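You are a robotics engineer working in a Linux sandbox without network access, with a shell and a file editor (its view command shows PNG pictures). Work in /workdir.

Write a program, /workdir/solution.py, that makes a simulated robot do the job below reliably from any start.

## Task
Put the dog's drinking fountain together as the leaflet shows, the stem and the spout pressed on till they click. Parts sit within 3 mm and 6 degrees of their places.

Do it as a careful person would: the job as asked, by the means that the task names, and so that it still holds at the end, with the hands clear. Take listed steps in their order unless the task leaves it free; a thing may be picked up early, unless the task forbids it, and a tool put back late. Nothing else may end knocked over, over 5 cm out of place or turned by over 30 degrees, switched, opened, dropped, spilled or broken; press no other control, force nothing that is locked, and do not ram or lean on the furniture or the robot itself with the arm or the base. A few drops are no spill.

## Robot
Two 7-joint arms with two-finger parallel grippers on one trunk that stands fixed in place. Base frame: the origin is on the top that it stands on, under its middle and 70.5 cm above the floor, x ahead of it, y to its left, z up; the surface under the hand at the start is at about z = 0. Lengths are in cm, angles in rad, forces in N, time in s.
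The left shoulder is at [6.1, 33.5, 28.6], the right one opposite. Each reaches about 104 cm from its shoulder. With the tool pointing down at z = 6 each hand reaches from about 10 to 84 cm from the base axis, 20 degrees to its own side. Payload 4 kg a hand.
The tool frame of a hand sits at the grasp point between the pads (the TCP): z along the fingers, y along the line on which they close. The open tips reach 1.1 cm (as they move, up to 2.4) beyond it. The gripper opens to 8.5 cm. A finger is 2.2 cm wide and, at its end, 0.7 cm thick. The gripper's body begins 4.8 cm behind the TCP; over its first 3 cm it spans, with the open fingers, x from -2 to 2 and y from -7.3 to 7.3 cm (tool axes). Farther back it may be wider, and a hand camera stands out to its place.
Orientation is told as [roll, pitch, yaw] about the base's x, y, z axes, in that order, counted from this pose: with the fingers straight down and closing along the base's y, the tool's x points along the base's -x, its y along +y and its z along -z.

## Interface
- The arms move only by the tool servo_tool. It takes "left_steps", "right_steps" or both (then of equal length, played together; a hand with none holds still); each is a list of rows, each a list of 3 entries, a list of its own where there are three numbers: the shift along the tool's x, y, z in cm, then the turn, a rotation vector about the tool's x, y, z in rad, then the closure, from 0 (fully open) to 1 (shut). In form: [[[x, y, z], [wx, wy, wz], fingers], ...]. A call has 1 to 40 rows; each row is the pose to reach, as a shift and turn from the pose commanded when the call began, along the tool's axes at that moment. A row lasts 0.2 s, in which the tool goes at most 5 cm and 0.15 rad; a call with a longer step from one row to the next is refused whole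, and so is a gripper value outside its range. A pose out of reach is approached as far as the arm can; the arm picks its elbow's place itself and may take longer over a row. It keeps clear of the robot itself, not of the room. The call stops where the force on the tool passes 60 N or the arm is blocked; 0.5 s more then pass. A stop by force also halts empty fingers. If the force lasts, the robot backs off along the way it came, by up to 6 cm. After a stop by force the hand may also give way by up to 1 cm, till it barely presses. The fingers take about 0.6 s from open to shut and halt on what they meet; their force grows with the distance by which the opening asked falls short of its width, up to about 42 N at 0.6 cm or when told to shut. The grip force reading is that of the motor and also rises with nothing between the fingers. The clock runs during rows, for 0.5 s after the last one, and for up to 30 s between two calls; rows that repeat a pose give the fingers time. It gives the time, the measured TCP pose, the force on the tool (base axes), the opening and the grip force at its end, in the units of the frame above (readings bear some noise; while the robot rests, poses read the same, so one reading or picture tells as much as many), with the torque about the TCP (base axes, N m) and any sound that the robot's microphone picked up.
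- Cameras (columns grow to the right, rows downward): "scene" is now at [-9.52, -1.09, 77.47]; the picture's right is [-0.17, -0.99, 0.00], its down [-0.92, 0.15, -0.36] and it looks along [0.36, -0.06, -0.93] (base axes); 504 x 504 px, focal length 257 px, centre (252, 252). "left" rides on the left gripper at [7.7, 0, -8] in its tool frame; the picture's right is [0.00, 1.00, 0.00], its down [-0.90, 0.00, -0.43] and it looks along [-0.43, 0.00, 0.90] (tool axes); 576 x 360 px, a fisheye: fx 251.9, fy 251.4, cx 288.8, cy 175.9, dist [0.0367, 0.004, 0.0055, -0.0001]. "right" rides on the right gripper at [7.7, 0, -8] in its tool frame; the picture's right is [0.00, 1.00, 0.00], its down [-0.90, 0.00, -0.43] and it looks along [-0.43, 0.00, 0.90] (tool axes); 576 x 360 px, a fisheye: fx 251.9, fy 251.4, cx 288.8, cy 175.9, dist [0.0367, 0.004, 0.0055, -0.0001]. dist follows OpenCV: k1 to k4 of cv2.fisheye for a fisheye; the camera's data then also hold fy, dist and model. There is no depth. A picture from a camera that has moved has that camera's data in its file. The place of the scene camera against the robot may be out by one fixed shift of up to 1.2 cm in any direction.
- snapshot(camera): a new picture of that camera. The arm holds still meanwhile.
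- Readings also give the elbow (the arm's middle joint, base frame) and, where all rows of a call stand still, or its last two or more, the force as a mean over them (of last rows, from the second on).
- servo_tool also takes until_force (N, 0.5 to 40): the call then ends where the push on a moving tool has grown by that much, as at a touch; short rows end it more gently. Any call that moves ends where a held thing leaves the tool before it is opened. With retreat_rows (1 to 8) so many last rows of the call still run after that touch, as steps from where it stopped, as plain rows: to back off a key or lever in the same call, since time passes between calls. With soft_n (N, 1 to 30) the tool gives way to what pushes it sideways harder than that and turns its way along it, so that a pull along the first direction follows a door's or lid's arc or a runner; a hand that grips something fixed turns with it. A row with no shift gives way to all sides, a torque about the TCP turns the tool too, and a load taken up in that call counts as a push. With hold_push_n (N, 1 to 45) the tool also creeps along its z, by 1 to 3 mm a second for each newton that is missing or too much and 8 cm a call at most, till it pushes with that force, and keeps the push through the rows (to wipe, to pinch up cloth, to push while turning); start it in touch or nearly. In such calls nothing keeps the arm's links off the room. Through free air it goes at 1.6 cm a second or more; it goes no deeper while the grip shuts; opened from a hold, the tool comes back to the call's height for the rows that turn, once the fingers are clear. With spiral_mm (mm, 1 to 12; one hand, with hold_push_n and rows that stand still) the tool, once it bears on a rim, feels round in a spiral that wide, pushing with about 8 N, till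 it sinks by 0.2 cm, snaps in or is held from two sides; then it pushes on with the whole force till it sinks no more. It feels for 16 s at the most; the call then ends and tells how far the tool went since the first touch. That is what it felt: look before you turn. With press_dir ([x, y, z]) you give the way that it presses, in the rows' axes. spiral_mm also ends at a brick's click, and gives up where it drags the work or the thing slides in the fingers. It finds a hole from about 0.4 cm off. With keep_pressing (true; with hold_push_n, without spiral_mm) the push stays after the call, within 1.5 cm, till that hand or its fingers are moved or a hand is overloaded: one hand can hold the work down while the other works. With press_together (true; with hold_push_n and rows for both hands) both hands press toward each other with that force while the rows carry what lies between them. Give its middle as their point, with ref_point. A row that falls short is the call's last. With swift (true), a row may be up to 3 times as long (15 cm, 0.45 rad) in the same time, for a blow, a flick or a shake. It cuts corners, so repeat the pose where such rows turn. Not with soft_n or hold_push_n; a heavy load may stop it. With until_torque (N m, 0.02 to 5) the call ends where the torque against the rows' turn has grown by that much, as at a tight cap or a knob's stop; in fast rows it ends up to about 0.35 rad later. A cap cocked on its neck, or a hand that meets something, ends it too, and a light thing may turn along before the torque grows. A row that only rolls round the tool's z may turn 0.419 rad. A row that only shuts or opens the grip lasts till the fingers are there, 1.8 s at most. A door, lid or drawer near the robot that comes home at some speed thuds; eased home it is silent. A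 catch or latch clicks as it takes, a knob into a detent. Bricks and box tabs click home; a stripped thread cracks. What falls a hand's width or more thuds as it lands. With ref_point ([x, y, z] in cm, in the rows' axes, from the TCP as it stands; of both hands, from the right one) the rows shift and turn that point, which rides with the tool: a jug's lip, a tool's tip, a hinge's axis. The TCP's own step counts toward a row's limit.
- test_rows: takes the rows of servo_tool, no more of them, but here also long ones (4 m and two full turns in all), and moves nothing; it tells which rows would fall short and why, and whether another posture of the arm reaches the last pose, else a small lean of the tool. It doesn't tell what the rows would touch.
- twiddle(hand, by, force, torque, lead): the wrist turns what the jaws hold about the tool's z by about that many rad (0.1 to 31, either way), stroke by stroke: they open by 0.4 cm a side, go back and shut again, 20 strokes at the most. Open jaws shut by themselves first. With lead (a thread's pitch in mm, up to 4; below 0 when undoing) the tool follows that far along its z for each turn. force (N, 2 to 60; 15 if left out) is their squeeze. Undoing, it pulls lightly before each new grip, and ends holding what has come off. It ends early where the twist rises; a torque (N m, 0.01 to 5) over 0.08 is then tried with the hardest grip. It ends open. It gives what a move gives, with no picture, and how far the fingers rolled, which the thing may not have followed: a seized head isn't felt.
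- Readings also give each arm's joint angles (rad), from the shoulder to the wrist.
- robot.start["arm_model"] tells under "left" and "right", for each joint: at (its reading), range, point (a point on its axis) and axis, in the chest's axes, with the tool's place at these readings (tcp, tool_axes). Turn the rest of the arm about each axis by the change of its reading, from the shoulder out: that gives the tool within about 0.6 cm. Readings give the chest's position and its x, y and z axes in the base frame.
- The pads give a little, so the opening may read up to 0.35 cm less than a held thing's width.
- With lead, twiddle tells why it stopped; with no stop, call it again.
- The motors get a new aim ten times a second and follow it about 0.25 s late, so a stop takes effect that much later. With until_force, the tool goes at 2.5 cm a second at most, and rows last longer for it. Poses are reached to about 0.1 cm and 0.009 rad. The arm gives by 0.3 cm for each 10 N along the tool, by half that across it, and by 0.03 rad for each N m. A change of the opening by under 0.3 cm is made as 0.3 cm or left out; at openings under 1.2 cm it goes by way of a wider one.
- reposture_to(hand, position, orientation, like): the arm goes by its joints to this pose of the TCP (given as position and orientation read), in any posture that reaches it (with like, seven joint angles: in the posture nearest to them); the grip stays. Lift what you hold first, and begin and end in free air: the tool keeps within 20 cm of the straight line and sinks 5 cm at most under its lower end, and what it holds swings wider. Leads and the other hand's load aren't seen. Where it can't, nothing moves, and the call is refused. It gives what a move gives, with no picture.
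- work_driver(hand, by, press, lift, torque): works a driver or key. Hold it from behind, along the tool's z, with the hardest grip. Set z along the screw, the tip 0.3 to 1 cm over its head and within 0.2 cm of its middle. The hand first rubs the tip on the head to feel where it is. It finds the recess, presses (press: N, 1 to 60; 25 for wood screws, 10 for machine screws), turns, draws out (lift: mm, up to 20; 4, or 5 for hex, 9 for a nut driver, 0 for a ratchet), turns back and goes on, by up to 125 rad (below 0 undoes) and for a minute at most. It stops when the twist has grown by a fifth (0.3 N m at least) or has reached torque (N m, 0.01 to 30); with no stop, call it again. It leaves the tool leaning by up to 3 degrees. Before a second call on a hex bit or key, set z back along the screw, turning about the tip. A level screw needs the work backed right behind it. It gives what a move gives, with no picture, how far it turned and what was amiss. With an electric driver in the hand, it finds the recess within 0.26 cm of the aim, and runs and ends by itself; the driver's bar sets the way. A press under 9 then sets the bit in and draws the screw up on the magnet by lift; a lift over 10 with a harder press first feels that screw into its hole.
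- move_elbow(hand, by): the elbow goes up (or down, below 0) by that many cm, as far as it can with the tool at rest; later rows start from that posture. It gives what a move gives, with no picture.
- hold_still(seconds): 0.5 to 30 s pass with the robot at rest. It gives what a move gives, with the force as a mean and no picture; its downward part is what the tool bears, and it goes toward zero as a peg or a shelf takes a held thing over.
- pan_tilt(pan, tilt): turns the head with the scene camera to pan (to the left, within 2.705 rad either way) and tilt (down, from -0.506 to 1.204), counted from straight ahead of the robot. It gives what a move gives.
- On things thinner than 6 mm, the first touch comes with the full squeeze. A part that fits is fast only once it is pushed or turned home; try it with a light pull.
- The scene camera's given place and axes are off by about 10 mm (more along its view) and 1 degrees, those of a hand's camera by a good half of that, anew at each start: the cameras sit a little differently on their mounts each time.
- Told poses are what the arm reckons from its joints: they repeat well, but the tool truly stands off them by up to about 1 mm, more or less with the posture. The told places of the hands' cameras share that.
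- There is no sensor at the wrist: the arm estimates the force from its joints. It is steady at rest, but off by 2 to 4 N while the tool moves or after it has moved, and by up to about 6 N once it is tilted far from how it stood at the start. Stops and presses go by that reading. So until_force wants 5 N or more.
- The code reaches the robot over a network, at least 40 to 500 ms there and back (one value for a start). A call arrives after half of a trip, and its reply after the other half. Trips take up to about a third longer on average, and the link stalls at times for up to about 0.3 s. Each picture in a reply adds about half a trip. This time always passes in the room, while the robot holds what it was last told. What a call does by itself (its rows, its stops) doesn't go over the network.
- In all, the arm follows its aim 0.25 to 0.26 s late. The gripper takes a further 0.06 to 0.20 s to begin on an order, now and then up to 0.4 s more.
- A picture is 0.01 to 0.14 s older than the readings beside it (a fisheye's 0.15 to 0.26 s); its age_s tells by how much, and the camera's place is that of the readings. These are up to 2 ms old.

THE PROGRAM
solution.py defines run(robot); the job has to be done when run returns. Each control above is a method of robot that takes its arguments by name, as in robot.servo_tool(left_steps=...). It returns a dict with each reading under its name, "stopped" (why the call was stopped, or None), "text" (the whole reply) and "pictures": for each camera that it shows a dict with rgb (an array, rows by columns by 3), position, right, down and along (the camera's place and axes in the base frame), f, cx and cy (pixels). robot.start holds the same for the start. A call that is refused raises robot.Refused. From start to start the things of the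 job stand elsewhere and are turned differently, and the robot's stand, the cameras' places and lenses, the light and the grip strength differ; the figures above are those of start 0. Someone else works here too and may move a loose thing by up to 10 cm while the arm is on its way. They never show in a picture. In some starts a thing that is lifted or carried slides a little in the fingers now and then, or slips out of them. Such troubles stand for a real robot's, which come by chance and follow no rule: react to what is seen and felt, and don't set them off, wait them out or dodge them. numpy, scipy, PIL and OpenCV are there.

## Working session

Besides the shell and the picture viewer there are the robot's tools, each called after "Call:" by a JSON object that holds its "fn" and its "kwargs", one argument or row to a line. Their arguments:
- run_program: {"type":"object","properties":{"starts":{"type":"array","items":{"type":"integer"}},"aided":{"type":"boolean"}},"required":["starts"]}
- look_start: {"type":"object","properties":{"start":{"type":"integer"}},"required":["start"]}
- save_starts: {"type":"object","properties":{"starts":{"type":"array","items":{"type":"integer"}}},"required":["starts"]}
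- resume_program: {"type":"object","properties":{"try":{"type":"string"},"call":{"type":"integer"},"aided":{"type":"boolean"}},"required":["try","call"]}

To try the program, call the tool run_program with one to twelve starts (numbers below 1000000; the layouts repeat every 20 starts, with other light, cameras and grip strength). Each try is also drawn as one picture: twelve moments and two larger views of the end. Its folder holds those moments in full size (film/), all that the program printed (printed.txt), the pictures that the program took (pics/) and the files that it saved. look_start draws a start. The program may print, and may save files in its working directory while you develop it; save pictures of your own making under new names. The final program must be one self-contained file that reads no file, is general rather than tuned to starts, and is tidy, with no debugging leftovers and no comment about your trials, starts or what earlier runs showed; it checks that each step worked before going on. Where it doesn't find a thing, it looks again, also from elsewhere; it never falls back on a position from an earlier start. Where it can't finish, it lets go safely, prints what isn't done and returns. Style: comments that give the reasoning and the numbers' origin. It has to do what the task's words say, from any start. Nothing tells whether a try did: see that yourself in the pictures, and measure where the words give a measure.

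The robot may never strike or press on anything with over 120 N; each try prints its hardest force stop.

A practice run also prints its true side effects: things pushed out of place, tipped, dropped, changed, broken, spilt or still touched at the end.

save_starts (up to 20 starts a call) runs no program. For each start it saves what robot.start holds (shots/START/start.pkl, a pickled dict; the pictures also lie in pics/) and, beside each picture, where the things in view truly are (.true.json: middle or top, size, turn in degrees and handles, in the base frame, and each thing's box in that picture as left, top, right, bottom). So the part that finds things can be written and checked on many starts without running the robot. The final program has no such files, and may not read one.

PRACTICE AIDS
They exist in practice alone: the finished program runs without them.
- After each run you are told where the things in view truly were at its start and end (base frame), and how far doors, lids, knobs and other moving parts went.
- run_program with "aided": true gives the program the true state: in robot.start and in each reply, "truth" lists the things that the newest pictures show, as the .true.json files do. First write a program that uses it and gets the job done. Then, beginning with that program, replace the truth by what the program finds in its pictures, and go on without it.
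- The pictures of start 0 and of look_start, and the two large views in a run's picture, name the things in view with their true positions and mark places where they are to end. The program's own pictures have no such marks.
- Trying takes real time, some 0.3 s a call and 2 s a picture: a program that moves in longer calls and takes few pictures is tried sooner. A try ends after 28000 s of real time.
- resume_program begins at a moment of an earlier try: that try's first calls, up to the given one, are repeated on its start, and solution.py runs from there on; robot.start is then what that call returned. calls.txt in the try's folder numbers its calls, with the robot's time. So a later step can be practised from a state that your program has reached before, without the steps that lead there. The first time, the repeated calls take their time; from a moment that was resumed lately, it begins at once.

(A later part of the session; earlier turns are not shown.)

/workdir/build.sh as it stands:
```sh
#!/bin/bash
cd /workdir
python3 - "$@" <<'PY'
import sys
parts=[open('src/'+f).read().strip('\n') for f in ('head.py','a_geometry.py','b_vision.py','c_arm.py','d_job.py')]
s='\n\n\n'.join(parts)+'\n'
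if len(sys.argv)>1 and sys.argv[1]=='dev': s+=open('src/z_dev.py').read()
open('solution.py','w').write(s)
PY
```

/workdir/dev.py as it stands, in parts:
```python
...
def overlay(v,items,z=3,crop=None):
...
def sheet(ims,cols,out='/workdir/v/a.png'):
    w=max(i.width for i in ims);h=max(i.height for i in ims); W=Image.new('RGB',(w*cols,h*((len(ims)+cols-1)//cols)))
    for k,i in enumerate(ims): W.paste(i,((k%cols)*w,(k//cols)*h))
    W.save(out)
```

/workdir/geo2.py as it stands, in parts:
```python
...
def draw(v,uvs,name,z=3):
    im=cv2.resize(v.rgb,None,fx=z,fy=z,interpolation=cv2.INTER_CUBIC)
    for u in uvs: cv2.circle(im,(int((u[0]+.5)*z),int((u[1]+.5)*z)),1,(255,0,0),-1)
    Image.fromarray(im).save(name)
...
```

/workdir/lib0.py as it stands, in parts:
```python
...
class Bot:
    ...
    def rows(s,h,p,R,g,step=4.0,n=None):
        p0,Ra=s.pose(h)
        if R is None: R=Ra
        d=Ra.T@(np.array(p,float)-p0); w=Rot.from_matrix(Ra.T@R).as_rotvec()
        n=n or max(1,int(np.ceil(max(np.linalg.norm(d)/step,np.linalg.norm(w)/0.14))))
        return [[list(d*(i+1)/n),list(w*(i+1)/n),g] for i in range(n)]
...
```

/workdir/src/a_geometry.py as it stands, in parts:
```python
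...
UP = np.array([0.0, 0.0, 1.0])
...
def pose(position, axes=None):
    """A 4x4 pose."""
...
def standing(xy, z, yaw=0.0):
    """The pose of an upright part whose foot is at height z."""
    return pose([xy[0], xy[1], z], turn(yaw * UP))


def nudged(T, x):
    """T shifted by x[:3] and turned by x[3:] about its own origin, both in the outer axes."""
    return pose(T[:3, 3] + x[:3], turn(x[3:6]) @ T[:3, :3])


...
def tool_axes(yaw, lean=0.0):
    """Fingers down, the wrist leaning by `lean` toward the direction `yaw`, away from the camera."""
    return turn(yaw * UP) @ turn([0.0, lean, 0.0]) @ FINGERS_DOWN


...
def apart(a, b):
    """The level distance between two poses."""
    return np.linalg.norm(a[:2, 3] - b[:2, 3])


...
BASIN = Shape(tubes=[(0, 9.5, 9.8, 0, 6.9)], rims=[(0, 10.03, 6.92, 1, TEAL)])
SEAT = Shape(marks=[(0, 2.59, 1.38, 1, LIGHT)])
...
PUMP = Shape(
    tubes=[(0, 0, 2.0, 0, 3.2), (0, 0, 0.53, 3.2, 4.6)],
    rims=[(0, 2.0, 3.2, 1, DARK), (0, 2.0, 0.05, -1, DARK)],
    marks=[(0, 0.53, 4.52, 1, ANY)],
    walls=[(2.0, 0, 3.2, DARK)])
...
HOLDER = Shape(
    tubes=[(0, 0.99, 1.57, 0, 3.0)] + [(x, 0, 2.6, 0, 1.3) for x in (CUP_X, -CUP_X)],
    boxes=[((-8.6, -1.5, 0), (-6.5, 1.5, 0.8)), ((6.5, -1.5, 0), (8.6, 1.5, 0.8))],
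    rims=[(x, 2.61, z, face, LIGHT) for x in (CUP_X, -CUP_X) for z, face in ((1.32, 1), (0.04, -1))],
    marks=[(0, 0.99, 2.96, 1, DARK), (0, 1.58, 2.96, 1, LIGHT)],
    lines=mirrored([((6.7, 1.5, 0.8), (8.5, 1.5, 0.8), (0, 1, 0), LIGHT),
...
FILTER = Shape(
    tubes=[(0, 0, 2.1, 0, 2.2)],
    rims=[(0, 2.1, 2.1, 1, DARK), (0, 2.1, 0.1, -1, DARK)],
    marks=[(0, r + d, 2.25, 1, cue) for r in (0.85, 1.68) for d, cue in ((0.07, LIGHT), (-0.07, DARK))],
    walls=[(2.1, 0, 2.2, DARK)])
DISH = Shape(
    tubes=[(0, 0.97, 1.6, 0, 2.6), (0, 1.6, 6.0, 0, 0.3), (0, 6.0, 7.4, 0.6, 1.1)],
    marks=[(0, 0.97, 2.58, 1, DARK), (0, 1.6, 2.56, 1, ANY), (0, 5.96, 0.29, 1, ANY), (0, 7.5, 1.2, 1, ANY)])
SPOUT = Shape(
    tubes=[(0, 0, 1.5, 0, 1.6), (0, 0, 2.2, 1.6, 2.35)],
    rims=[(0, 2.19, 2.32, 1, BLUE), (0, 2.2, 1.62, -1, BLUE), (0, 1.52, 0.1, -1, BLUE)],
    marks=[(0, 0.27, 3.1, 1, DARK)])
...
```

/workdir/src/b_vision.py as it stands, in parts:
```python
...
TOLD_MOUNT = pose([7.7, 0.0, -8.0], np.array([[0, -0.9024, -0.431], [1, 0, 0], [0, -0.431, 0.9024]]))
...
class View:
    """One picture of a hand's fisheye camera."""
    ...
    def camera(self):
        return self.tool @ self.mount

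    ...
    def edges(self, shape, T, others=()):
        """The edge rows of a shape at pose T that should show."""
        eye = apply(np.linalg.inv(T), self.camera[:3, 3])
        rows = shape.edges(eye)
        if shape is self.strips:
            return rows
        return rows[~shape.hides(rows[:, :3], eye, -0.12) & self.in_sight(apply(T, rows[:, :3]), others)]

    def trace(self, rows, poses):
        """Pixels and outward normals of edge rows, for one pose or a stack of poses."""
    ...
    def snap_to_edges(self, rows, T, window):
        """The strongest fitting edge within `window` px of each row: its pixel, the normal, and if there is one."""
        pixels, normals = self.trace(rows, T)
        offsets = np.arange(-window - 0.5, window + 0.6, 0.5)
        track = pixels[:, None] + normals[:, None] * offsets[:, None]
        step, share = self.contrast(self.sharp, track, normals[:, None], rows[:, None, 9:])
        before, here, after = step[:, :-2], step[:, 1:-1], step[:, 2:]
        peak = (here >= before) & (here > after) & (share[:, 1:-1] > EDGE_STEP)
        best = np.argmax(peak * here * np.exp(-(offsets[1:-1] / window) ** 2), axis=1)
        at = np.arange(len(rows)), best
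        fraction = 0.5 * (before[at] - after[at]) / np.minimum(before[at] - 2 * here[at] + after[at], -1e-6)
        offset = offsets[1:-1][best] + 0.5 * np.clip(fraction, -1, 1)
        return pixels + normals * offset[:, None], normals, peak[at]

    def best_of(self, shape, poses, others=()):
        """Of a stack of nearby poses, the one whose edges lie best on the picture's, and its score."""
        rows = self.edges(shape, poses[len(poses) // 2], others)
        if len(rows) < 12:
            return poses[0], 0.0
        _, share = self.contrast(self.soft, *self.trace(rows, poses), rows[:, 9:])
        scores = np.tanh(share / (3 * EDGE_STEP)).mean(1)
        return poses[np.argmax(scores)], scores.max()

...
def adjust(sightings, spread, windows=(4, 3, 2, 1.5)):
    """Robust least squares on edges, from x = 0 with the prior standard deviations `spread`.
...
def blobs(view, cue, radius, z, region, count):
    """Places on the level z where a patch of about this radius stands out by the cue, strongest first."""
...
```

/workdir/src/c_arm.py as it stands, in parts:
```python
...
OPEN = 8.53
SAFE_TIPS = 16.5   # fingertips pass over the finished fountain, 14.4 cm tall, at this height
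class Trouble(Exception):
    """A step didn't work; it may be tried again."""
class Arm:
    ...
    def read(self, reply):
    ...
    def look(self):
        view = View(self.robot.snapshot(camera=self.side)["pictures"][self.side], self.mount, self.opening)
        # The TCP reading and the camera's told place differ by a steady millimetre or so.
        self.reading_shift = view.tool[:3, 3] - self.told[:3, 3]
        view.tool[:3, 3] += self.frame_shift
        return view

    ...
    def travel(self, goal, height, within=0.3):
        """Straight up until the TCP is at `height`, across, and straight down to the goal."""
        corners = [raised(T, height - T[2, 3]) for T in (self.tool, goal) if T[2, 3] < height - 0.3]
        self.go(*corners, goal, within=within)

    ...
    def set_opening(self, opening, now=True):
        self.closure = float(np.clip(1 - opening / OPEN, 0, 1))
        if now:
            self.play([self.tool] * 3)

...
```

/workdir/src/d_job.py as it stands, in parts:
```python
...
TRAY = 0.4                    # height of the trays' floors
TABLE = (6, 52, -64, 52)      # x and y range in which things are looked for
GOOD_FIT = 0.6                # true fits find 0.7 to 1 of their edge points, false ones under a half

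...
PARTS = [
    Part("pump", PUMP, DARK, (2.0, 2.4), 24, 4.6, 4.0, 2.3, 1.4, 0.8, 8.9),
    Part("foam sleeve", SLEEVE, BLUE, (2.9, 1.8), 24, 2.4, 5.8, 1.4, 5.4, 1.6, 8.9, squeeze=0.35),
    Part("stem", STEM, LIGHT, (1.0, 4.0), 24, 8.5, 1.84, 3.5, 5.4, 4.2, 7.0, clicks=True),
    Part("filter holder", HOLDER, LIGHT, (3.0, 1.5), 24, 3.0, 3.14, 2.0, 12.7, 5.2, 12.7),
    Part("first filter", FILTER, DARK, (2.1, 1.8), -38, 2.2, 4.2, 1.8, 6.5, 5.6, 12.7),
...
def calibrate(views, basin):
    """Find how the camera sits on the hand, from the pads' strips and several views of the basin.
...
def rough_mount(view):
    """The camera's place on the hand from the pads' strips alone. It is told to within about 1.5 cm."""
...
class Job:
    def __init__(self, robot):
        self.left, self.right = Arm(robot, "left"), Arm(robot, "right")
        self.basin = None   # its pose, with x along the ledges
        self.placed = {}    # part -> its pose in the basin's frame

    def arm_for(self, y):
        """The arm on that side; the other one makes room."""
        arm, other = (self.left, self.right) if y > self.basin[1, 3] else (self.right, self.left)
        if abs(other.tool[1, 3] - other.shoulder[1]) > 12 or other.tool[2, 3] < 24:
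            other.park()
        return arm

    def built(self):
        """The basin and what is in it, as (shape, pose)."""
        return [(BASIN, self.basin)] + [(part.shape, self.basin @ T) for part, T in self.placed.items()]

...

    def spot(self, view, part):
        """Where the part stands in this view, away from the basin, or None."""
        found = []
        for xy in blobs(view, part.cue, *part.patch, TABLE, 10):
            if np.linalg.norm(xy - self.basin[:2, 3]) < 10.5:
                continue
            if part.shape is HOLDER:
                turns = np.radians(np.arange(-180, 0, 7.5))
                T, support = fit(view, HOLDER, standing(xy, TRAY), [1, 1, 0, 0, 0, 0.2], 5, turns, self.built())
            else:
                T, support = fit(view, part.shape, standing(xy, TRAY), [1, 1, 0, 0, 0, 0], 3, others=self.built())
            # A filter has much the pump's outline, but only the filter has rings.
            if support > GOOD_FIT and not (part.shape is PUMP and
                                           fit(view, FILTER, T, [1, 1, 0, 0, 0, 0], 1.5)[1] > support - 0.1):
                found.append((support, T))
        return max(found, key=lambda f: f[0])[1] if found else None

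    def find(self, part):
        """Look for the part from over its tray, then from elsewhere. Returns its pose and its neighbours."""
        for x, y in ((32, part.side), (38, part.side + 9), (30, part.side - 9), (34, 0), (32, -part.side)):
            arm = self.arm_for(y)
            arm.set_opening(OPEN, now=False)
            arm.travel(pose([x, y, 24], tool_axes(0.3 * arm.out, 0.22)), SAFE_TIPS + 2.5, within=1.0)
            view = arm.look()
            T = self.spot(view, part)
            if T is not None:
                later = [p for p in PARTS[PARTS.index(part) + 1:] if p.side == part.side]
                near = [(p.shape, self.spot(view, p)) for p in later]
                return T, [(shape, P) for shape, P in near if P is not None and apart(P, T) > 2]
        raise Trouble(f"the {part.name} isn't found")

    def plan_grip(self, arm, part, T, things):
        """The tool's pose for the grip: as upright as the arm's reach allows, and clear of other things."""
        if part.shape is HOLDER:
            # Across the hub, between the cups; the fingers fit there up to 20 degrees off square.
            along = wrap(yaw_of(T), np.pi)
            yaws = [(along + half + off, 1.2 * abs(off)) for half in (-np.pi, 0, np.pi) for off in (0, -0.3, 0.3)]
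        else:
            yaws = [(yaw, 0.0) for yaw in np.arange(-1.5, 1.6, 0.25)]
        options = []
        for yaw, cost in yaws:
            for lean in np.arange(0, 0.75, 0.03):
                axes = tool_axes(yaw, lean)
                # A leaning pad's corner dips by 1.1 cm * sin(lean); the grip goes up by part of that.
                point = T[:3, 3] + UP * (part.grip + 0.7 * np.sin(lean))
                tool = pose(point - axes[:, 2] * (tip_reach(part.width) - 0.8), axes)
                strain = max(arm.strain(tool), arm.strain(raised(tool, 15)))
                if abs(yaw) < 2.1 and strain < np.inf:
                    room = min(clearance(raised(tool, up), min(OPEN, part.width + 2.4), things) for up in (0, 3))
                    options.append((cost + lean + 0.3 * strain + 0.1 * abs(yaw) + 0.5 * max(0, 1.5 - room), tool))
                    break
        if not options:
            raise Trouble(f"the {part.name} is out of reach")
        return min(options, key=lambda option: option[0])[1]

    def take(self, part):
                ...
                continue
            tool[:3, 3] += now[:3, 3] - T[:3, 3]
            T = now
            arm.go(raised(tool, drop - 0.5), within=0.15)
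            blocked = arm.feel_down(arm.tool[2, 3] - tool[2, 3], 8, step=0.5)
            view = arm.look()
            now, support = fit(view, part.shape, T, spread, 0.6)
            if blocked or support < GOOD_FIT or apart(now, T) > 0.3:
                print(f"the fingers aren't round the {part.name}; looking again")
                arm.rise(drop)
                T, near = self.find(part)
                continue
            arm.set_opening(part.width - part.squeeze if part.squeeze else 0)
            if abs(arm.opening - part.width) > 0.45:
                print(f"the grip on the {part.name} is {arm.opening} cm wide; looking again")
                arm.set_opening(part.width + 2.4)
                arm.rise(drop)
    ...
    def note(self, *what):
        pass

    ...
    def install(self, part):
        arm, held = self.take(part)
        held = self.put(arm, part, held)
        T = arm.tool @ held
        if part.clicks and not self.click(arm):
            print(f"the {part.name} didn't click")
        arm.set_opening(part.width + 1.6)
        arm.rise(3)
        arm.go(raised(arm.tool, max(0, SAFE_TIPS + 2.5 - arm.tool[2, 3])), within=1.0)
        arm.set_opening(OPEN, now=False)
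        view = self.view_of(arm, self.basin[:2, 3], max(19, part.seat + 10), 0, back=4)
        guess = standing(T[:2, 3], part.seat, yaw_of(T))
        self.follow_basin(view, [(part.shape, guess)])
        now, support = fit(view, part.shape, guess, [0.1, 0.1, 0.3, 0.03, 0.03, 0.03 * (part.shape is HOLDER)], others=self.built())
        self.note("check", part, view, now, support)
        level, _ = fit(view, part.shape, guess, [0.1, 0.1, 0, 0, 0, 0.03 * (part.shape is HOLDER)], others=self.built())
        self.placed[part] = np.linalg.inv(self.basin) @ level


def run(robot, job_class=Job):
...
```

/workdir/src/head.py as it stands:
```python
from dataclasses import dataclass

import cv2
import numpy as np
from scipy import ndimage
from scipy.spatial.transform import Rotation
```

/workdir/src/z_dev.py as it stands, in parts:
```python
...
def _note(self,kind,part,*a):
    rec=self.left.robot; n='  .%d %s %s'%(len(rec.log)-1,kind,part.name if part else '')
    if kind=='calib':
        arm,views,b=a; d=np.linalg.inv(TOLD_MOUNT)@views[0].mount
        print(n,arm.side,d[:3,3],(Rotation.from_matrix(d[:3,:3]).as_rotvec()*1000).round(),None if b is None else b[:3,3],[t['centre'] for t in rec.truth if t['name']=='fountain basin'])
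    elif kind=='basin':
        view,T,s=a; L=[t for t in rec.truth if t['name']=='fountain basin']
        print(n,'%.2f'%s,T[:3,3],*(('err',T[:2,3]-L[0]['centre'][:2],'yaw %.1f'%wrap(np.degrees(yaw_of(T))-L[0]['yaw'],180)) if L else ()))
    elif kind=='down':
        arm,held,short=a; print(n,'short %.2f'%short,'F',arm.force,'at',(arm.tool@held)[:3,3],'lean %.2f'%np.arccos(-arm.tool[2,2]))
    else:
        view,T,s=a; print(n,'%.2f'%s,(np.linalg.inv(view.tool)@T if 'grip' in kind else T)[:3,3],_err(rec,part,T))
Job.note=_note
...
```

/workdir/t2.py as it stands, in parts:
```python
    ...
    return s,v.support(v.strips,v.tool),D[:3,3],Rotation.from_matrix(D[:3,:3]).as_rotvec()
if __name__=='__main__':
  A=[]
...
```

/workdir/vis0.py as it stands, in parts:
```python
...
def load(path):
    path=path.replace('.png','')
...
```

Call:
{"fn": "run_program", "kwargs": {
  "starts": [1],
  "aided": true
}}

```text
start 1: the program ran to its end; ended at 322 s after 120 calls; force stops 0; side effects: none; picture: runs/009_start1/film.png
truly, at the start (base frame, cm): fountain basin middle [28.0, -7.7, 3.5], turned -91.0 degrees; fountain pump middle [25.5, 23.0, 2.7], turned -86.0 degrees; foam sleeve middle [24.8, 32.5, 1.6], turned -86.0 degrees; filter holder middle [34.9, 29.7, 1.9], turned -86.0 degrees; drinking dish middle [29.5, -46.8, 1.7], turned -79.0 degrees; carbon filter middle [22.4, -33.4, 1.5], turned -79.0 degrees; carbon filter middle [31.2, -31.7, 1.5], turned -79.0 degrees; riser stem middle [26.0, 15.1, 4.7], turned -86.0 degrees; fountain spout middle [36.0, 15.2, 2.0], turned -86.0 degrees; coffee dripper middle [50.7, -67.8, 15.9], turned 170.0 degrees; fountain leaflet middle [54.0, 18.0, 13.3], turned -90.0 degrees; coffee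 carafe middle [50.4, -67.7, 5.8], turned 170.0 degrees; coffee pad middle [40.0, -62.5, 1.8], turned 0.0 degrees; filter tray middle [28.5, -41.9, 0.6], turned -79.0 degrees; coffee pad middle [40.0, -62.5, 0.6], turned 0.0 degrees; coffee mill crank middle [29.0, -78.7, 19.8], turned to 0.0 degrees (shut 0.0, open 360.0)
truly, at the end (base frame, cm): fountain basin middle [28.0, -7.7, 3.5], turned -91.0 degrees; fountain pump middle [27.9, -7.7, 3.1], turned -129.0 degrees; foam sleeve middle [24.8, 32.5, 1.6], turned -86.0 degrees; filter holder middle [34.9, 29.7, 1.9], turned -86.0 degrees; drinking dish middle [29.5, -46.8, 1.7], turned -79.0 degrees; carbon filter middle [22.4, -33.4, 1.5], turned -79.0 degrees; carbon filter middle [31.2, -31.7, 1.5], turned -79.0 degrees; riser stem middle [26.0, 15.1, 4.7], turned -86.0 degrees; fountain spout middle [36.0, 15.2, 2.0], turned -86.0 degrees; pump tray middle [30.3, 25.4, 1.2], turned -86.0 degrees; fountain leaflet middle [54.0, 18.0, 13.3], turned -90.0 degrees; filter tray middle [28.5, -41.9, 0.6], turned -79.0 degrees; coffee pad middle [40.0, -62.5, 1.8], turned 0.0 degrees; coffee pad middle [40.0, -62.5, 0.6], turned 0.0 degrees
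truly, parts that move: coffee mill crank turns from 0 (shut) to 360 (open) degrees: 0 at the start, 0 to 0 on the way, 0 at the end
the fingers aren't round the pump; looking again
the fingers aren't round the pump; looking again
the fingers aren't round the pump; looking again
the fingers aren't round the foam sleeve; looking again
the fingers aren't round the foam sleeve; looking again
the fingers aren't round the foam sleeve; looking again
the fingers aren't round the foam sleeve; looking again
the fingers aren't round the foam sleeve; looking again
the fingers aren't round the foam sleeve; looking again
Traceback (most recent call last):
<run_path>.Trouble: the foam sleeve can't be gripped
lowest elbow 52.79 cpu 164 t 322.2
```

```bash
cd /workdir && ls runs | tail -3 && cut -c1-220 runs/009_start1/dev.txt | head -60
```

```text
007_start1
008_start1
009_start1
   repost 5.2 left [-0.955, 0.14, -1.161, 1.758, 0.129, 1.326, 2.609] [8.3, 37.89, 70.3]
   repost 21.3 right [-0.935, 0.148, -1.147, 1.751, 0.134, 1.333, 2.597] [8.61, -38.08, 70.31]
  .10 calib  right [ 0.53 -0.09 -0.54] [-4.  8.  0.] [28.08 -7.75 -0.32] [[28.0, -7.7, 3.5]]
  .17 calib  left [-0.28  0.21  0.07] [ 1.  6. -4.] [27.95 -7.66 -0.38] [[28.0, -7.7, 3.5]]
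the fingers aren't round the pump; looking again
the fingers aren't round the pump; looking again
the fingers aren't round the pump; looking again
the fingers aren't round the pump; looking again
  .57 pregrip pump 0.65 [-0.73 -0.05  3.73] err [ 0.09  0.17 -0.  ] tilt 0/0
  .58 grip pump 0.56 [-0.67  0.03  3.71] err [0.02 0.21 0.04] tilt 1/0
  .61 grip pump 0.68 [-0.67 -0.04  3.69] err [ 0.09 -0.01  0.03] tilt 1/0
  .61 basin  0.97 [27.95 -7.61  0.07] err [-0.05  0.09] yaw 0.0
  .63 grip pump 0.39 [-0.66 -0.03  3.68] err [0.08 0.06 0.05] tilt 1/0
  .65 down pump short 0.05 F [ 1.7  1.8 -0.7] at [27.98 -7.64  0.85] lean 0.21
  .70 basin  1.00 [27.96 -7.6  -0.  ] err [-0.04  0.1 ] yaw 0.0
  .70 check pump 0.66 [27.71 -7.61  1.05] err [-0.15  0.08  0.25] tilt 1/0
the fingers aren't round the foam sleeve; looking again
the fingers aren't round the foam sleeve; looking again
the fingers aren't round the foam sleeve; looking again
the fingers aren't round the foam sleeve; looking again
the fingers aren't round the foam sleeve; looking again
the fingers aren't round the foam sleeve; looking again
Traceback (most recent call last):
  File "solution.py", line 972, in run
    try: _run(rec)
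         ~~~~^^^^^
  File "solution.py", line 925, in run
    job.install(part)
    ~~~~~~~~~~~^^^^^^
  File "solution.py", line 899, in install
    arm, held = self.take(part)
                ~~~~~~~~~^^^^^^
  File "solution.py", line 804, in take
    raise Trouble(f"the {part.name} can't be gripped")
<run_path>.Trouble: the foam sleeve can't be gripped
lowest elbow 52.79 cpu 164 t 322.2
```

```bash
cd /workdir && cat > rp.py <<'E'
"""replay: python3 rp.py RUN [fit-call numbers to draw...]"""
import sys,glob
from dev import *
import dev
G=dev.__dict__
class Done(BaseException): pass
class Fake:
    class Refused(Exception): pass
    def __init__(s,log): s.log=log; s.i=0; s.start=log[0][2]
    def __getattr__(s,n):
        def f(**kw):
            s.i+=1
            if s.i>=len(s.log) or s.log[s.i][0]!=n or s.i>STOP: print('diverged/ended at',s.i,n); raise Done
            return s.log[s.i][2]
        return f
run_dir=glob.glob('runs/'+sys.argv[1]+'*')[0]; want=[int(a) for a in sys.argv[2:]]; STOP=max(want) if want else 1e9
fake=Fake(pickle.load(open(run_dir+'/log.pkl','rb')))
G['REPLAY']=1; exec(open('src/z_dev.py').read(),G)
ims=[]; fit0=G['fit']
def fit(view,shape,guess,spread,reach=0.0,turns=(0.0,),others=()):
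    T,s=fit0(view,shape,guess,spread,reach,turns,others)
    if fake.i in want and reach<2.5:
        print('   fit',fake.i,T[:3,3],'%.2f'%s,'moved %.2f'%apart(T,guess)); ims.append(overlay(view,[(shape,T,others)],z=4,crop=400))
    return T,s
G['fit']=fit
try: G['run'](fake)
except Done: pass
if ims: sheet(ims,min(4,len(ims)))
E
python3 - <<'E'
import pickle
L=pickle.load(open('/workdir/runs/009_start1/log.pkl','rb'))
for i,(n,kw,r) in enumerate(L[:84]):
    if 17<i<32 or i>69: print(i,n,{k:v for k,v in kw.items() if 'steps' not in k},r.get('time'),r.get('left_position'),r.get('left_orientation'),r.get('left_force'),r['stopped'])
E
```

```text
18 servo_tool {} 48.2 [32.0, 23.99, 23.71] [0.0, 0.224, 0.298] [0.4, 1.5, 0.2] None
19 snapshot {'camera': 'left'} None None None None None
20 servo_tool {} 63.3 [25.55, 22.83, 8.68] [-0.002, 0.091, -0.747] [0.7, 0.8, 0.3] None
21 snapshot {'camera': 'left'} None None None None None
22 servo_tool {} 64.5 [25.6, 22.84, 8.2] [-0.002, 0.091, -0.747] [1.2, 1.7, 0.7] None
23 servo_tool {'until_force': 8} 66.9 [25.58, 22.94, 3.87] [0.004, 0.085, -0.747] [0.1, 0.5, -0.1] None
24 snapshot {'camera': 'left'} None None None None None
25 servo_tool {} 68.2 [25.59, 22.87, 8.71] [0.005, 0.082, -0.745] [1.5, 1.7, -1.2] None
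26 servo_tool {} 71.5 [32.12, 23.94, 23.68] [0.006, 0.222, 0.299] [-0.1, 0.8, -0.3] None
27 snapshot {'camera': 'left'} None None None None None
28 servo_tool {} 91.0 [25.46, 22.85, 8.68] [-0.002, 0.094, -0.752] [0.4, 1.0, -0.2] None
29 snapshot {'camera': 'left'} None None None None None
30 servo_tool {} 92.2 [25.58, 22.83, 8.19] [-0.002, 0.08, -0.752] [0.4, 1.2, -0.4] None
31 servo_tool {'until_force': 8} 94.6 [25.57, 22.89, 3.91] [-0.003, 0.082, -0.752] [1.0, 2.2, -0.3] None
70 snapshot {'camera': 'left'} None None None None None
71 servo_tool {} 189.8 [31.97, 24.04, 23.64] [-0.005, 0.216, 0.302] [-0.3, 0.5, -0.8] None
72 snapshot {'camera': 'left'} None None None None None
73 servo_tool {} 203.1 [24.91, 32.57, 7.29] [0.002, 0.215, -0.002] [0.4, 0.3, -1.0] None
74 snapshot {'camera': 'left'} None None None None None
75 servo_tool {} 204.3 [25.09, 32.5, 6.82] [0.002, 0.204, -0.002] [0.6, 0.3, -0.6] None
76 servo_tool {'until_force': 8} 206.7 [25.05, 32.49, 2.68] [0.0, 0.206, -0.002] [1.0, 0.7, 0.1] None
77 snapshot {'camera': 'left'} None None None None None
78 servo_tool {} 208.1 [25.02, 32.52, 7.2] [0.002, 0.203, -0.002] [-0.1, 1.6, -0.3] None
79 servo_tool {} 210.5 [32.16, 23.9, 23.69] [0.002, 0.222, 0.306] [-0.2, 1.1, -1.3] None
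80 snapshot {'camera': 'left'} None None None None None
81 servo_tool {} 223.5 [24.9, 32.56, 7.27] [-0.002, 0.213, -0.003] [0.7, 0.9, -0.1] None
82 snapshot {'camera': 'left'} None None None None None
83 servo_tool {} 224.7 [25.1, 32.53, 6.73] [-0.002, 0.213, -0.003] [0.2, 1.2, 0.1] None
```

```bash
cd /workdir && time python3 rp.py 009 21 24 29 32 | tail -8; python3 - <<'E'
import pickle
L=pickle.load(open('/workdir/runs/009_start1/log.pkl','rb'))
for i in (21,24,29,32,74,77): print(i,[(t['name'],t['centre']) for t in L[i][2]['truth'] if t['name'] in('fountain pump','foam sleeve')],L[i-1][2]['left_width'],L[i][2]['pictures']['left']['age_s'])
E
```

```text
  .17 calib  left [-0.28  0.21  0.07] [ 1.  6. -4.] [27.95 -7.66 -0.38] [[28.0, -7.7, 3.5]]
   fit 21 [25.53 23.    0.4 ] 0.94 moved 0.12
   fit 24 [25.53 22.98  0.4 ] 0.59 moved 0.02
the fingers aren't round the pump; looking again
   fit 29 [25.51 22.99  0.4 ] 0.92 moved 0.12
   fit 32 [25.51 22.96  0.4 ] 0.57 moved 0.03
the fingers aren't round the pump; looking again
diverged/ended at 33 servo_tool
21 [('fountain pump', [25.5, 23.0, 2.7]), ('foam sleeve', [24.8, 32.5, 1.6])] 6.44 0.172
24 [('fountain pump', [25.5, 23.0, 2.7]), ('foam sleeve', [24.8, 32.5, 1.6])] 6.44 0.178
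29 [('fountain pump', [25.5, 23.0, 2.7]), ('foam sleeve', [24.8, 32.5, 1.6])] 6.44 0.197
32 [('fountain pump', [25.5, 23.0, 2.7]), ('foam sleeve', [24.8, 32.5, 1.6])] 6.44 0.194
74 [('fountain pump', [27.9, -7.7, 3.1]), ('foam sleeve', [24.8, 32.5, 1.6])] 8.23 0.195
77 [('fountain pump', [27.9, -7.7, 3.1]), ('foam sleeve', [24.8, 32.5, 1.6])] 8.23 0.168
real	0m33.344s
user	0m31.258s
sys	0m4.177s
```

View /workdir/v/a.png

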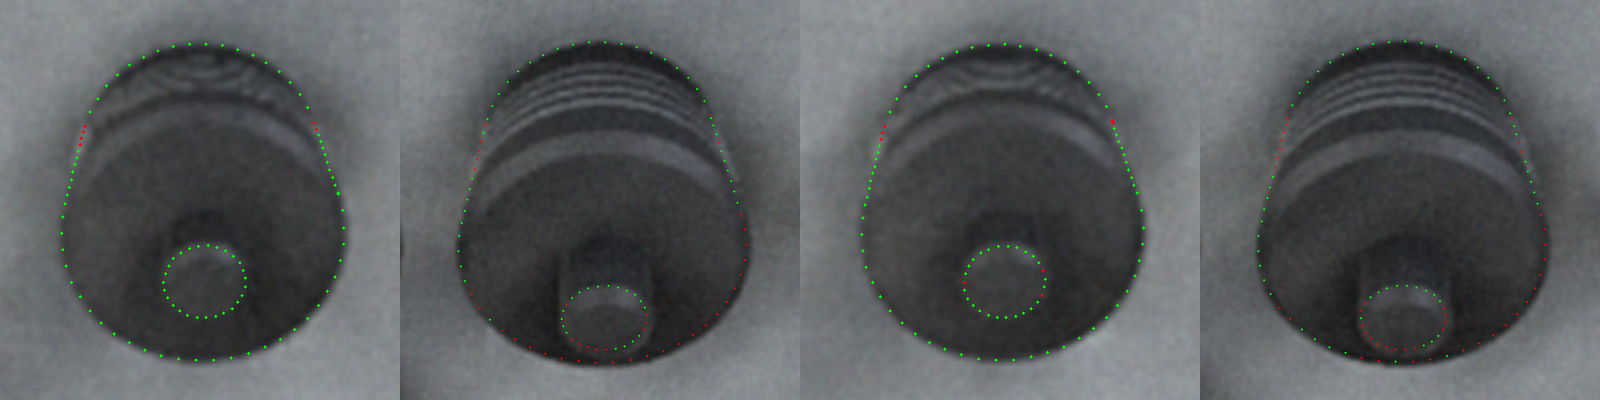

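```bash
cd /workdir && python3 - <<'E'
s=open('src/b_vision.py').read()
s=s.replace('''        """The strongest fitting edge within `window` px of each row: its pixel, the normal, and if there is one."""
        pixels, normals = self.trace(rows, T)
''','''        """The strongest fitting edge within `window` px of each row: its pixel, the normal, and if there is one."""
        pixels, normals = self.trace(rows, T)
        # The shapes are good to half a millimetre, which is more than a pixel from close by.
        window *= max(1, 22 / np.linalg.norm(T[:3, 3] - self.camera[:3, 3]))
''')
s=s.replace("        offsets = np.arange(-window - 0.5, window + 0.6, 0.5)\n","        offsets = 0.5 * np.arange(-round(2 * window) - 1, round(2 * window) + 2)\n")
s=s.replace("        rows = self.edges(shape, poses[len(poses) // 2], others)\n        if len(rows) < 12:\n            return poses[0], 0.0\n","        rows = self.edges(shape, poses[len(poses) // 2], others)\n        if len(rows) < 12:\n            return poses[len(poses) // 2], 0.0\n        rows = rows[::1 + len(rows) // 70]\n")
open('src/b_vision.py','w').write(s)
s=open('src/d_job.py').read()
a=s.index('    def spot(self'); b=s.index('    def plan_grip')
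s=s[:a]+'''    def spot(self, view, part):
        """Where the part stands in this view, away from the basin, or None."""
        turnable = part.shape is HOLDER
        spread = [1, 1, 0, 0, 0, 0.2 * turnable]
        taken = [T for other, T in self.seen.items() if other is not part and other.shape is part.shape]
        trials = [(self.seen[part], 1, (0,))] if part in self.seen else []
        trials += [(standing(xy, TRAY), 5 if turnable else 3, np.radians(np.arange(-180, 0, 7.5)) if turnable else (0,))
                   for xy in blobs(view, part.cue, *part.patch, TABLE, 10)]
        best, best_support = None, GOOD_FIT
        for guess, reach, turns in trials:
            if apart(guess, self.basin) < 10.5:
                continue
            T, support = fit(view, part.shape, guess, spread, reach, turns, self.built()[:1])
            # A filter has much the pump's outline, but only the filter has rings.
            if support <= best_support or any(apart(T, other) < 2 for other in taken) or (
                    part.shape is PUMP and fit(view, FILTER, T, spread, 1.5)[1] > support - 0.1):
                continue
            best, best_support = T, support
            if support > SURE_FIT:
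                break
        self.note("spot", part, view, best, best_support)
        return best

    def find(self, part):
        """Look for the part from over its tray, then from elsewhere; its neighbours are noted too."""
        for x, y in ((32, part.side), (38, part.side + 9), (30, part.side - 9), (34, 0), (32, -part.side)):
            arm = self.arm_for(y)
            arm.set_opening(OPEN, now=False)
            arm.travel(pose([x, y, 24], tool_axes(0.3 * arm.out, 0.22)), SAFE_TIPS + 2.5, within=1.0)
            view = arm.look()
            T = self.spot(view, part)
            if T is not None:
                self.seen[part] = T
                for other in PARTS[PARTS.index(part) + 1:]:
                    if other.side == part.side and (P := self.spot(view, other)) is not None:
                        self.seen[other] = P
                return T, [(other.shape, P) for other, P in self.seen.items() if other is not part]
        raise Trouble(f"the {part.name} isn't found")

'''+s[b:]
s=s.replace("        self.placed = {} ","        self.seen = {}      # loose part -> where it was last seen\n        self.placed = {} ")
s=s.replace("GOOD_FIT = 0.6 ","SURE_FIT = 0.8\nGOOD_FIT = 0.6 ")
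s=s.replace("        self.placed[part] = np.linalg.inv(self.basin) @ level\n","        self.placed[part] = np.linalg.inv(self.basin) @ level\n        del self.seen[part]\n")
s=s.replace('''                print(f"the fingers aren't round the {part.name}; looking again")''','''                print(f"the fingers aren't round the {part.name}; looking again", blocked, support)''')
open('src/d_job.py','w').write(s)
s=open('src/z_dev.py').read()
s=s.replace("        view,T,s=a; print(n,'%.2f'%s,(np","        view,T,s=a\n        if T is None: print(n,None); return\n        print(n,'%.2f'%s,(np")
open('src/z_dev.py','w').write(s)
E
./build.sh dev
```

```text
(no output)
```

Call:
{"fn": "run_program", "kwargs": {
  "starts": [1],
  "aided": true
}}

```text
start 1: the program ran to its end; ended at 159 s after 110 calls; force stops 0; side effects: ft riser is still touched; picture: runs/010_start1/film.png
truly, at the start (base frame, cm): fountain basin middle [28.0, -7.7, 3.5], turned -91.0 degrees; fountain pump middle [25.5, 23.0, 2.7], turned -86.0 degrees; foam sleeve middle [24.8, 32.5, 1.6], turned -86.0 degrees; filter holder middle [34.9, 29.7, 1.9], turned -86.0 degrees; drinking dish middle [29.5, -46.8, 1.7], turned -79.0 degrees; carbon filter middle [22.4, -33.4, 1.5], turned -79.0 degrees; carbon filter middle [31.2, -31.7, 1.5], turned -79.0 degrees; riser stem middle [26.0, 15.1, 4.7], turned -86.0 degrees; fountain spout middle [36.0, 15.2, 2.0], turned -86.0 degrees; coffee dripper middle [50.7, -67.8, 15.9], turned 170.0 degrees; fountain leaflet middle [54.0, 18.0, 13.3], turned -90.0 degrees; coffee carafe middle [50.4, -67.7, 5.8], turned 170.0 degrees; coffee pad middle [40.0, -62.5, 1.8], turned 0.0 degrees; filter tray middle [28.5, -41.9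, 0.6], turned -79.0 degrees; coffee pad middle [40.0, -62.5, 0.6], turned 0.0 degrees; coffee mill crank middle [29.0, -78.7, 19.8], turned to 0.0 degrees (shut 0.0, open 360.0)
truly, at the end (base frame, cm): fountain basin middle [28.0, -7.6, 3.5], turned -91.0 degrees; fountain pump middle [27.9, -7.6, 3.1], turned -38.0 degrees; foam sleeve middle [27.8, -7.6, 2.8], turned -85.0 degrees; filter holder middle [34.9, 29.7, 1.9], turned -86.0 degrees; drinking dish middle [29.5, -46.8, 1.7], turned -79.0 degrees; carbon filter middle [22.4, -33.4, 1.5], turned -79.0 degrees; carbon filter middle [31.2, -31.7, 1.5], turned -79.0 degrees; riser stem middle [27.7, -7.7, 10.4], turned -86.0 degrees; fountain spout middle [36.0, 15.2, 2.0], turned -86.0 degrees; filter tray middle [28.5, -41.9, 0.6], turned -79.0 degrees; pump tray middle [30.3, 25.4, 1.2], turned -86.0 degrees; fountain leaflet middle [54.0, 18.0, 13.3], turned -90.0 degrees; coffee pad middle [40.0, -62.5, 1.8], turned 0.0 degrees; coffee pad middle [40.0, -62.5, 0.6], turned 0.0 degrees
truly, parts that move: coffee mill crank turns from 0 (shut) to 360 (open) degrees: 0 at the start, 0 to 0 on the way, 0 at the end
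the foam sleeve stops 1.1 cm above its place; lining it up again
the foam sleeve stops 1.2 cm above its place; lining it up again
the foam sleeve stops 0.6 cm above its place; lining it up again
the stem stops 0.4 cm above its place; lining it up again
the stem stops 1.2 cm above its place; lining it up again
the stem stops 0.4 cm above its place; lining it up again
the stem stops 1.2 cm above its place; lining it up again
Traceback (most recent call last):
<run_path>.Trouble: the stem doesn't go in
lowest elbow 53.0 cpu 9 t 158.7
```

```bash
cd /workdir && cut -c1-170 $(ls -d runs/* | tail -1)/dev.txt | head -120
```

```text
   repost 5.2 left [-0.955, 0.14, -1.161, 1.758, 0.129, 1.326, 2.609] [8.3, 37.89, 70.3]
   repost 21.3 right [-0.935, 0.148, -1.147, 1.751, 0.134, 1.333, 2.597] [8.61, -38.08, 70.31]
  .10 calib  right [ 0.56 -0.09 -0.54] [-4.  5.  1.] [28.1  -7.79 -0.29] [[28.0, -7.7, 3.5]]
  .17 calib  left [-0.29  0.22  0.07] [ 2.  7. -4.] [27.95 -7.67 -0.4 ] [[28.0, -7.7, 3.5]]
  .19 spot pump 0.93 [25.41 23.07  0.4 ] err [-0.09  0.07 -0.  ] tilt 0/0
  .19 spot foam sleeve 0.94 [24.67 32.69  0.4 ] err [-0.13  0.19  0.  ] tilt 0/0
  .19 spot stem 0.91 [25.97 15.02  0.4 ] err [-0.03 -0.08 -0.05] tilt 0/0
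  .19 spot filter holder 0.78 [34.88 29.77  0.4 ] err [-0.02  0.07  0.  ] tilt 0/0 yaw 0.1
  .19 spot spout 1.00 [36.03 15.24  0.4 ] err [ 0.03  0.04 -0.05] tilt 0/0
  .25 pregrip pump 0.73 [-0.32 -0.04  3.77] err [-0.01 -0.09 -0.  ] tilt 0/0
  .26 grip pump 0.69 [-0.29 -0.05  3.72] err [-0.02 -0.07  0.07] tilt 1/0
  .29 grip pump 0.84 [-0.31 -0.06  3.77] err [ 0.2  -0.03  0.02] tilt 1/0
  .29 basin  0.97 [27.96 -7.55  0.12] err [-0.04  0.15] yaw 0.1
  .31 grip pump 0.59 [-0.3  -0.01  3.72] err [0.17 0.07 0.02] tilt 1/0
  .33 down pump short 0.08 F [ 3.   0.5 -0.3] at [28.06 -7.59  0.88] lean 0.09
  .38 basin  1.00 [27.98 -7.6   0.04] err [-0.02  0.  ] yaw 0.1
  .38 check pump 0.68 [27.74 -7.58  1.14] err [-0.15  0.03  0.34] tilt 0/0
  .40 spot foam sleeve 0.98 [24.68 32.65  0.4 ] err [-0.12  0.15  0.  ] tilt 0/0
  .40 spot stem 0.94 [25.96 15.03  0.4 ] err [-0.04 -0.07 -0.05] tilt 0/0
  .40 spot filter holder 0.82 [34.84 29.78  0.4 ] err [-0.06  0.08  0.  ] tilt 0/0 yaw -0.0
  .40 spot spout 1.00 [36.   15.24  0.4 ] err [ 0.    0.04 -0.05] tilt 0/0
  .46 pregrip foam sleeve 0.64 [-0.33  0.04  2.64] err [0.04 0.06 0.  ] tilt 0/0
  .47 grip foam sleeve 0.95 [-0.34 -0.    2.58] err [0.07 0.02 0.09] tilt 1/0
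  .50 grip foam sleeve 0.81 [-0.35 -0.    2.58] err [0.05 0.04 0.05] tilt 1/0
  .50 basin  0.98 [27.93 -7.56  0.11] err [-0.07  0.04] yaw 0.1
  .52 grip foam sleeve 0.95 [-0.37  0.    2.6 ] err [0.1  0.04 0.02] tilt 1/0
  .54 down foam sleeve short 1.15 F [1.  1.5 0. ] at [27.9  -7.54  2.75] lean 0.21
the foam sleeve stops 1.1 cm above its place; lining it up again
  .57 grip foam sleeve 0.52 [-0.28  0.03  2.38] err [0.12 0.07 0.18] tilt 1/13
  .60 down foam sleeve short 1.22 F [ 1.   1.2 -0.1] at [27.8  -7.52  2.82] lean 0.21
the foam sleeve stops 1.2 cm above its place; lining it up again
  .63 grip foam sleeve 0.63 [-0.24  0.01  2.27] err [0.11 0.08 0.22] tilt 1/9
  .65 down foam sleeve short 0.60 F [ 0.8  1.  -0.1] at [27.84 -7.55  2.2 ] lean 0.21
the foam sleeve stops 0.6 cm above its place; lining it up again
  .68 grip foam sleeve 0.83 [-0.19  0.    2.22] err [0.02 0.09 0.24] tilt 1/4
  .72 down foam sleeve short 0.22 F [-0.6  2.2  0.2] at [27.73 -7.58  1.82] lean 0.21
  .77 basin  1.00 [27.94 -7.58  0.03] err [-0.06  0.02] yaw 0.1
  .77 check foam sleeve 0.73 [27.65 -7.57  2.11] err [-0.17  0.03  0.51] tilt 1/0
  .79 spot stem 0.93 [25.96 15.04  0.4 ] err [-0.04 -0.06 -0.05] tilt 0/0
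  .79 spot filter holder 0.81 [34.85 29.77  0.4 ] err [-0.05  0.07  0.  ] tilt 0/0 yaw -0.0
  .79 spot spout 1.00 [36.03 15.23  0.4 ] err [ 0.03  0.03 -0.05] tilt 0/0
  .85 pregrip stem 0.81 [ 0.1  -0.    5.15] err [ 0.07  0.02 -0.05] tilt 0/0
  .86 grip stem 1.00 [0.14 0.04 5.04] err [0.05 0.08 0.07] tilt 1/0
  .89 grip stem 0.71 [0.14 0.05 4.91] err [0.13 0.08 0.23] tilt 1/0
  .89 basin  0.97 [27.94 -7.6   0.13] err [-0.06  0.  ] yaw 0.1
  .91 grip stem 0.81 [ 0.15 -0.    4.9 ] err [0.06 0.02 0.24] tilt 1/0
  .93 down stem short 0.39 F [1.6 0.6 0.6] at [27.9  -7.61  4.59] lean 0.00
the stem stops 0.4 cm above its place; lining it up again
  .96 grip stem 0.96 [0.17 0.04 4.9 ] err [0.05 0.1  0.24] tilt 1/0
  .98 down stem short 1.21 F [0.2 0.1 1.5] at [27.84 -7.55  5.41] lean 0.00
the stem stops 1.2 cm above its place; lining it up again
  .101 grip stem 1.00 [ 0.19 -0.01  4.91] err [0.06 0.03 0.19] tilt 1/0
  .104 down stem short 0.41 F [ 0.3 -0.6  1. ] at [27.84 -7.57  4.61] lean 0.00
the stem stops 0.4 cm above its place; lining it up again
  .107 grip stem 1.00 [0.21 0.04 4.89] err [0.03 0.08 0.25] tilt 1/0
  .109 down stem short 1.17 F [0.5 1.6 0.1] at [27.84 -7.58  5.37] lean 0.00
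the stem stops 1.2 cm above its place; lining it up again
Traceback (most recent call last):
  File "solution.py", line 988, in run
    try: _run(rec)
         ~~~~^^^^^
  File "solution.py", line 939, in run
    job.install(part)
    ~~~~~~~~~~~^^^^^^
  File "solution.py", line 913, in install
    held = self.put(arm, part, held)
  File "solution.py", line 901, in put
    raise Trouble(f"the {part.name} doesn't go in")
<run_path>.Trouble: the stem doesn't go in
lowest elbow 53.0 cpu 9 t 158.7
```

```bash
cd /workdir && cat > t6.py <<'E'
from dev import *
def views_of(run,side):
    L=pickle.load(open(glob.glob('runs/'+run+'*/log.pkl')[0],'rb')); w=8.53; out=[]
    for i,(n,kw,r) in enumerate(L):
        w=r.get(side+'_width',w)
        if n=='snapshot' and kw['camera']==side:
            v=View(r['pictures'][side],TOLD_MOUNT,w); v.i=i; v.w=w; v.truth=r.get('truth',[]); out.append(v)
    return out
if __name__=='__main__':
  for side in ('left','right'):
    vs=views_of(sys.argv[1],side); m=rough_mount(vs[0]); calibrate(vs[:3],standing([28,-7.7],0)); m=vs[0].mount
    print(side,(np.linalg.inv(TOLD_MOUNT)@m)[:3,3])
    for v in vs:
        v.mount=m; row=[]
        for t in v.truth:
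            sh={'fountain basin':(BASIN,7),'fountain spout':(SPOUT,3.1),'filter holder':(HOLDER,3),'drinking dish':(DISH,2.6),'carbon filter':(FILTER,2.2)}.get(t['name'])
            if not sh: continue
            G=standing(t['centre'][:2],t['centre'][2]-sh[1]/2,np.radians(t['yaw']))
            if len(v.edges(sh[0],G))<40: continue
            T=nudged(G,adjust(lambda x:[(v,sh[0],nudged(G,x),())],[1,1,1,0,0,0],(8,6,4,3,2,1.5))); s=v.support(sh[0],T)
            if s>.75 and np.linalg.norm(T[:2,3]-v.camera[:2,3])<22: row.append('%s %s'%(t['name'][-6:],(T[:3,3]-G[:3,3]).round(2)))
            if sh[0] is BASIN and s>.75:
                T=nudged(G,adjust(lambda x:[(v,SEAT,nudged(G,x),())],[1,1,1,0,0,0],(4,3,2,1.5)))
                if v.support(SEAT,T)>.8: row.append('seat %s'%(T[:3,3]-G[:3,3]).round(2))
        if row and v.i<80: print(v.i,v.camera[:3,3].round(0),*row)
E
python3 t6.py 010
```

```text
left [-0.292  0.221  0.065]
13 [27.  4. 35.]  basin [-0.05 -0.05 -0.49] seat [-0.07 -0.   -0.13]  spout [-0.06  0.1  -0.27]
15 [28. -8. 33.]  basin [-0.05  0.05 -0.45] seat [-0.03  0.03 -0.19]
17 [28. -8. 23.]  basin [-0.07  0.09 -0.29] seat [-0.07  0.09 -0.22]
19 [27. 22. 33.] holder [-0.18 -0.04  0.15]  spout [-0.08  0.12 -0.09]
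21 [20. 27. 17.] holder [-0.11  0.06 -0.05]  spout [ 0.05  0.09 -0.26]
24 [20. 27. 12.] holder [-0.28  0.01  0.05]
26 [20. 27. 12.] holder [-0.24  0.04 -0.01]
29 [26. -8. 23.]  basin [-0.04  0.15 -0.27] seat [-0.05  0.14 -0.21]
31 [21. -8. 14.]  basin [ 0.09  0.14 -0.1 ]
38 [24. -8. 28.]  basin [-0.02  0.   -0.36]
40 [27. 22. 33.] holder [-0.17 -0.01 -0.01]  spout [-0.14  0.14  0.02]
42 [19. 32. 17.] holder [-0.02  0.08 -0.17]
50 [27. -8. 23.]  basin [-0.07  0.04 -0.28]
52 [22. -8. 18.]  basin [ 0.07  0.02 -0.19]
57 [22. -8. 18.]  basin [ 0.03  0.04 -0.19]
63 [22. -8. 18.]  basin [ 0.04  0.04 -0.2 ]
68 [22. -8. 18.]  basin [ 0.03  0.04 -0.19]
77 [24. -8. 28.]  basin [-0.06  0.02 -0.36]
79 [27. 22. 33.] holder [-0.16  0.   -0.03]  spout [-0.06  0.1  -0.15]
right [ 0.556 -0.084 -0.539]
6 [27. -3. 36.]  basin [ 0.11 -0.11 -0.38] seat [ 0.09 -0.09  0.04]  spout [ 0.28  0.2  -0.45]
8 [29. -8. 34.]  basin [ 0.08 -0.09 -0.34] seat [ 0.07 -0.08 -0.12]
10 [28. -7. 23.]  basin [ 0.1  -0.07 -0.18] seat [ 0.1  -0.09 -0.15]
```

```bash
cd /workdir && cat > t7.py <<'E'
from dev import *
# basin apparent z on the start pictures of all starts, with the strips' mount only
for k in list(range(0,20)):
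    row=[]
    for side in ('left','right'):
        r=pickle.load(open(f'shots/{k}/start.pkl','rb')); v=View(r['pictures'][side],TOLD_MOUNT,r[side+'_width']); rough_mount(v)
        for t in json.load(open(f'shots/{k}/pics/000_{side}.true.json'))['things']:
            sh={'fountain basin':(BASIN,7),'filter holder':(HOLDER,3),'drinking dish':(DISH,2.6)}.get(t['name'])
            if not sh: continue
            G=standing(t['centre'][:2],t['centre'][2]-sh[1]/2,np.radians(t['yaw']))
            if len(v.edges(sh[0],G))<60: continue
            T=nudged(G,adjust(lambda x:[(v,sh[0],nudged(G,x),())],[1,1,1,0,0,0],(8,6,4,3,2,1.5))); s=v.support(sh[0],T)
            c=v.camera[:3,3]
            if s>.75: row.append('%s %s %.1f%%'%(side[0],t['name'][-5:],100*(np.linalg.norm(T[:3,3]+UP*sh[1]-c)/np.linalg.norm(G[:3,3]+UP*sh[1]-c)-1)))
    print(k,row)
for f in sorted(glob.glob('runs/00[235]*/pics/0[0-3]*_left.png'))[:40]:
    v=View(load(f),TOLD_MOUNT,8.53)
    if f.endswith('000_left.png'): m=rough_mount(v)
    v.mount=m; t=[t for t in json.load(open('shots/0/pics/000_scene.true.json'))['things'] if t['name']=='fountain basin'][0]
    G=standing(t['centre'][:2],0)
    if len(v.edges(BASIN,G))<80: continue
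    T=nudged(G,adjust(lambda x:[(v,BASIN,nudged(G,x),())],[1,1,1,0,0,0],(8,6,4,3,2,1.5))); print(f[5:8],f[-12:],v.camera[:3,3].round(),(T-G)[:3,3].round(2),round(v.support(BASIN,T),2))
E
python3 t7.py
```

```text
0 ['l older -0.6%', 'r  dish -0.0%']
1 ['l older -0.4%', 'l  dish -1.4%', 'r  dish -0.4%']
2 ['l older -0.5%', 'r  dish -0.4%']
3 ['l basin 1.0%', 'l older -0.4%', 'l  dish -0.8%', 'r basin 0.5%', 'r older -0.6%', 'r  dish 0.8%']
4 ['l older -0.9%', 'r  dish -0.4%']
5 ['r basin 1.5%', 'r older -1.1%', 'r  dish 0.1%']
6 ['l older -0.4%', 'l  dish -1.5%', 'r  dish -0.3%']
7 ['r basin 1.0%', 'r older -2.2%', 'r  dish -0.5%']
8 ['l older -0.5%', 'l  dish -1.0%', 'r basin 1.4%', 'r older -0.2%', 'r  dish 0.0%']
9 ['l older -0.6%', 'r older -1.4%', 'r  dish -0.3%']
10 ['l older -0.6%', 'l  dish -1.1%', 'r  dish -0.6%']
11 []
12 ['l basin 1.4%', 'l older -0.6%', 'l  dish -1.5%', 'r basin 1.2%', 'r  dish -0.6%']
13 ['l older -0.6%', 'l  dish -1.0%', 'r  dish -0.3%']
14 ['r  dish 0.3%']
15 ['l older -0.9%', 'l  dish -1.0%', 'r basin 0.1%', 'r older -1.0%', 'r  dish -0.2%']
16 ['l older -0.3%', 'l  dish -1.2%', 'r  dish -0.4%']
17 ['l older -0.5%', 'r basin 0.6%', 'r older -1.2%', 'r  dish 1.0%']
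18 ['l older -1.0%', 'l  dish -0.8%', 'r  dish -0.3%']
19 ['l older -1.3%', 'l  dish -0.5%', 'r basin 0.9%', 'r older -0.8%', 'r  dish 0.2%']
002 002_left.png [28. 14. 40.] [-0.01 -0.15 -0.62] 1.0
002 033_left.png [24. 20. 36.] [ 0.2  -0.28 -0.49] 0.9
002 035_left.png [24. -7. 36.] [ 0.05  0.05 -0.43] 0.98
003 030_left.png [28. -7. 21.] [ 0.03  0.15 -0.27] 1.0
003 032_left.png [16. -7. 18.] [ 0.15  0.11 -0.25] 0.89
003 035_left.png [25. -1. 18.] [-0.05 -0.   -0.15] 0.89
005 014_left.png [22. -5. 28.] [ 0.12  0.11 -0.37] 0.79
005 022_left.png [22. -5. 29.] [ 0.09  0.14 -0.41] 0.89
```

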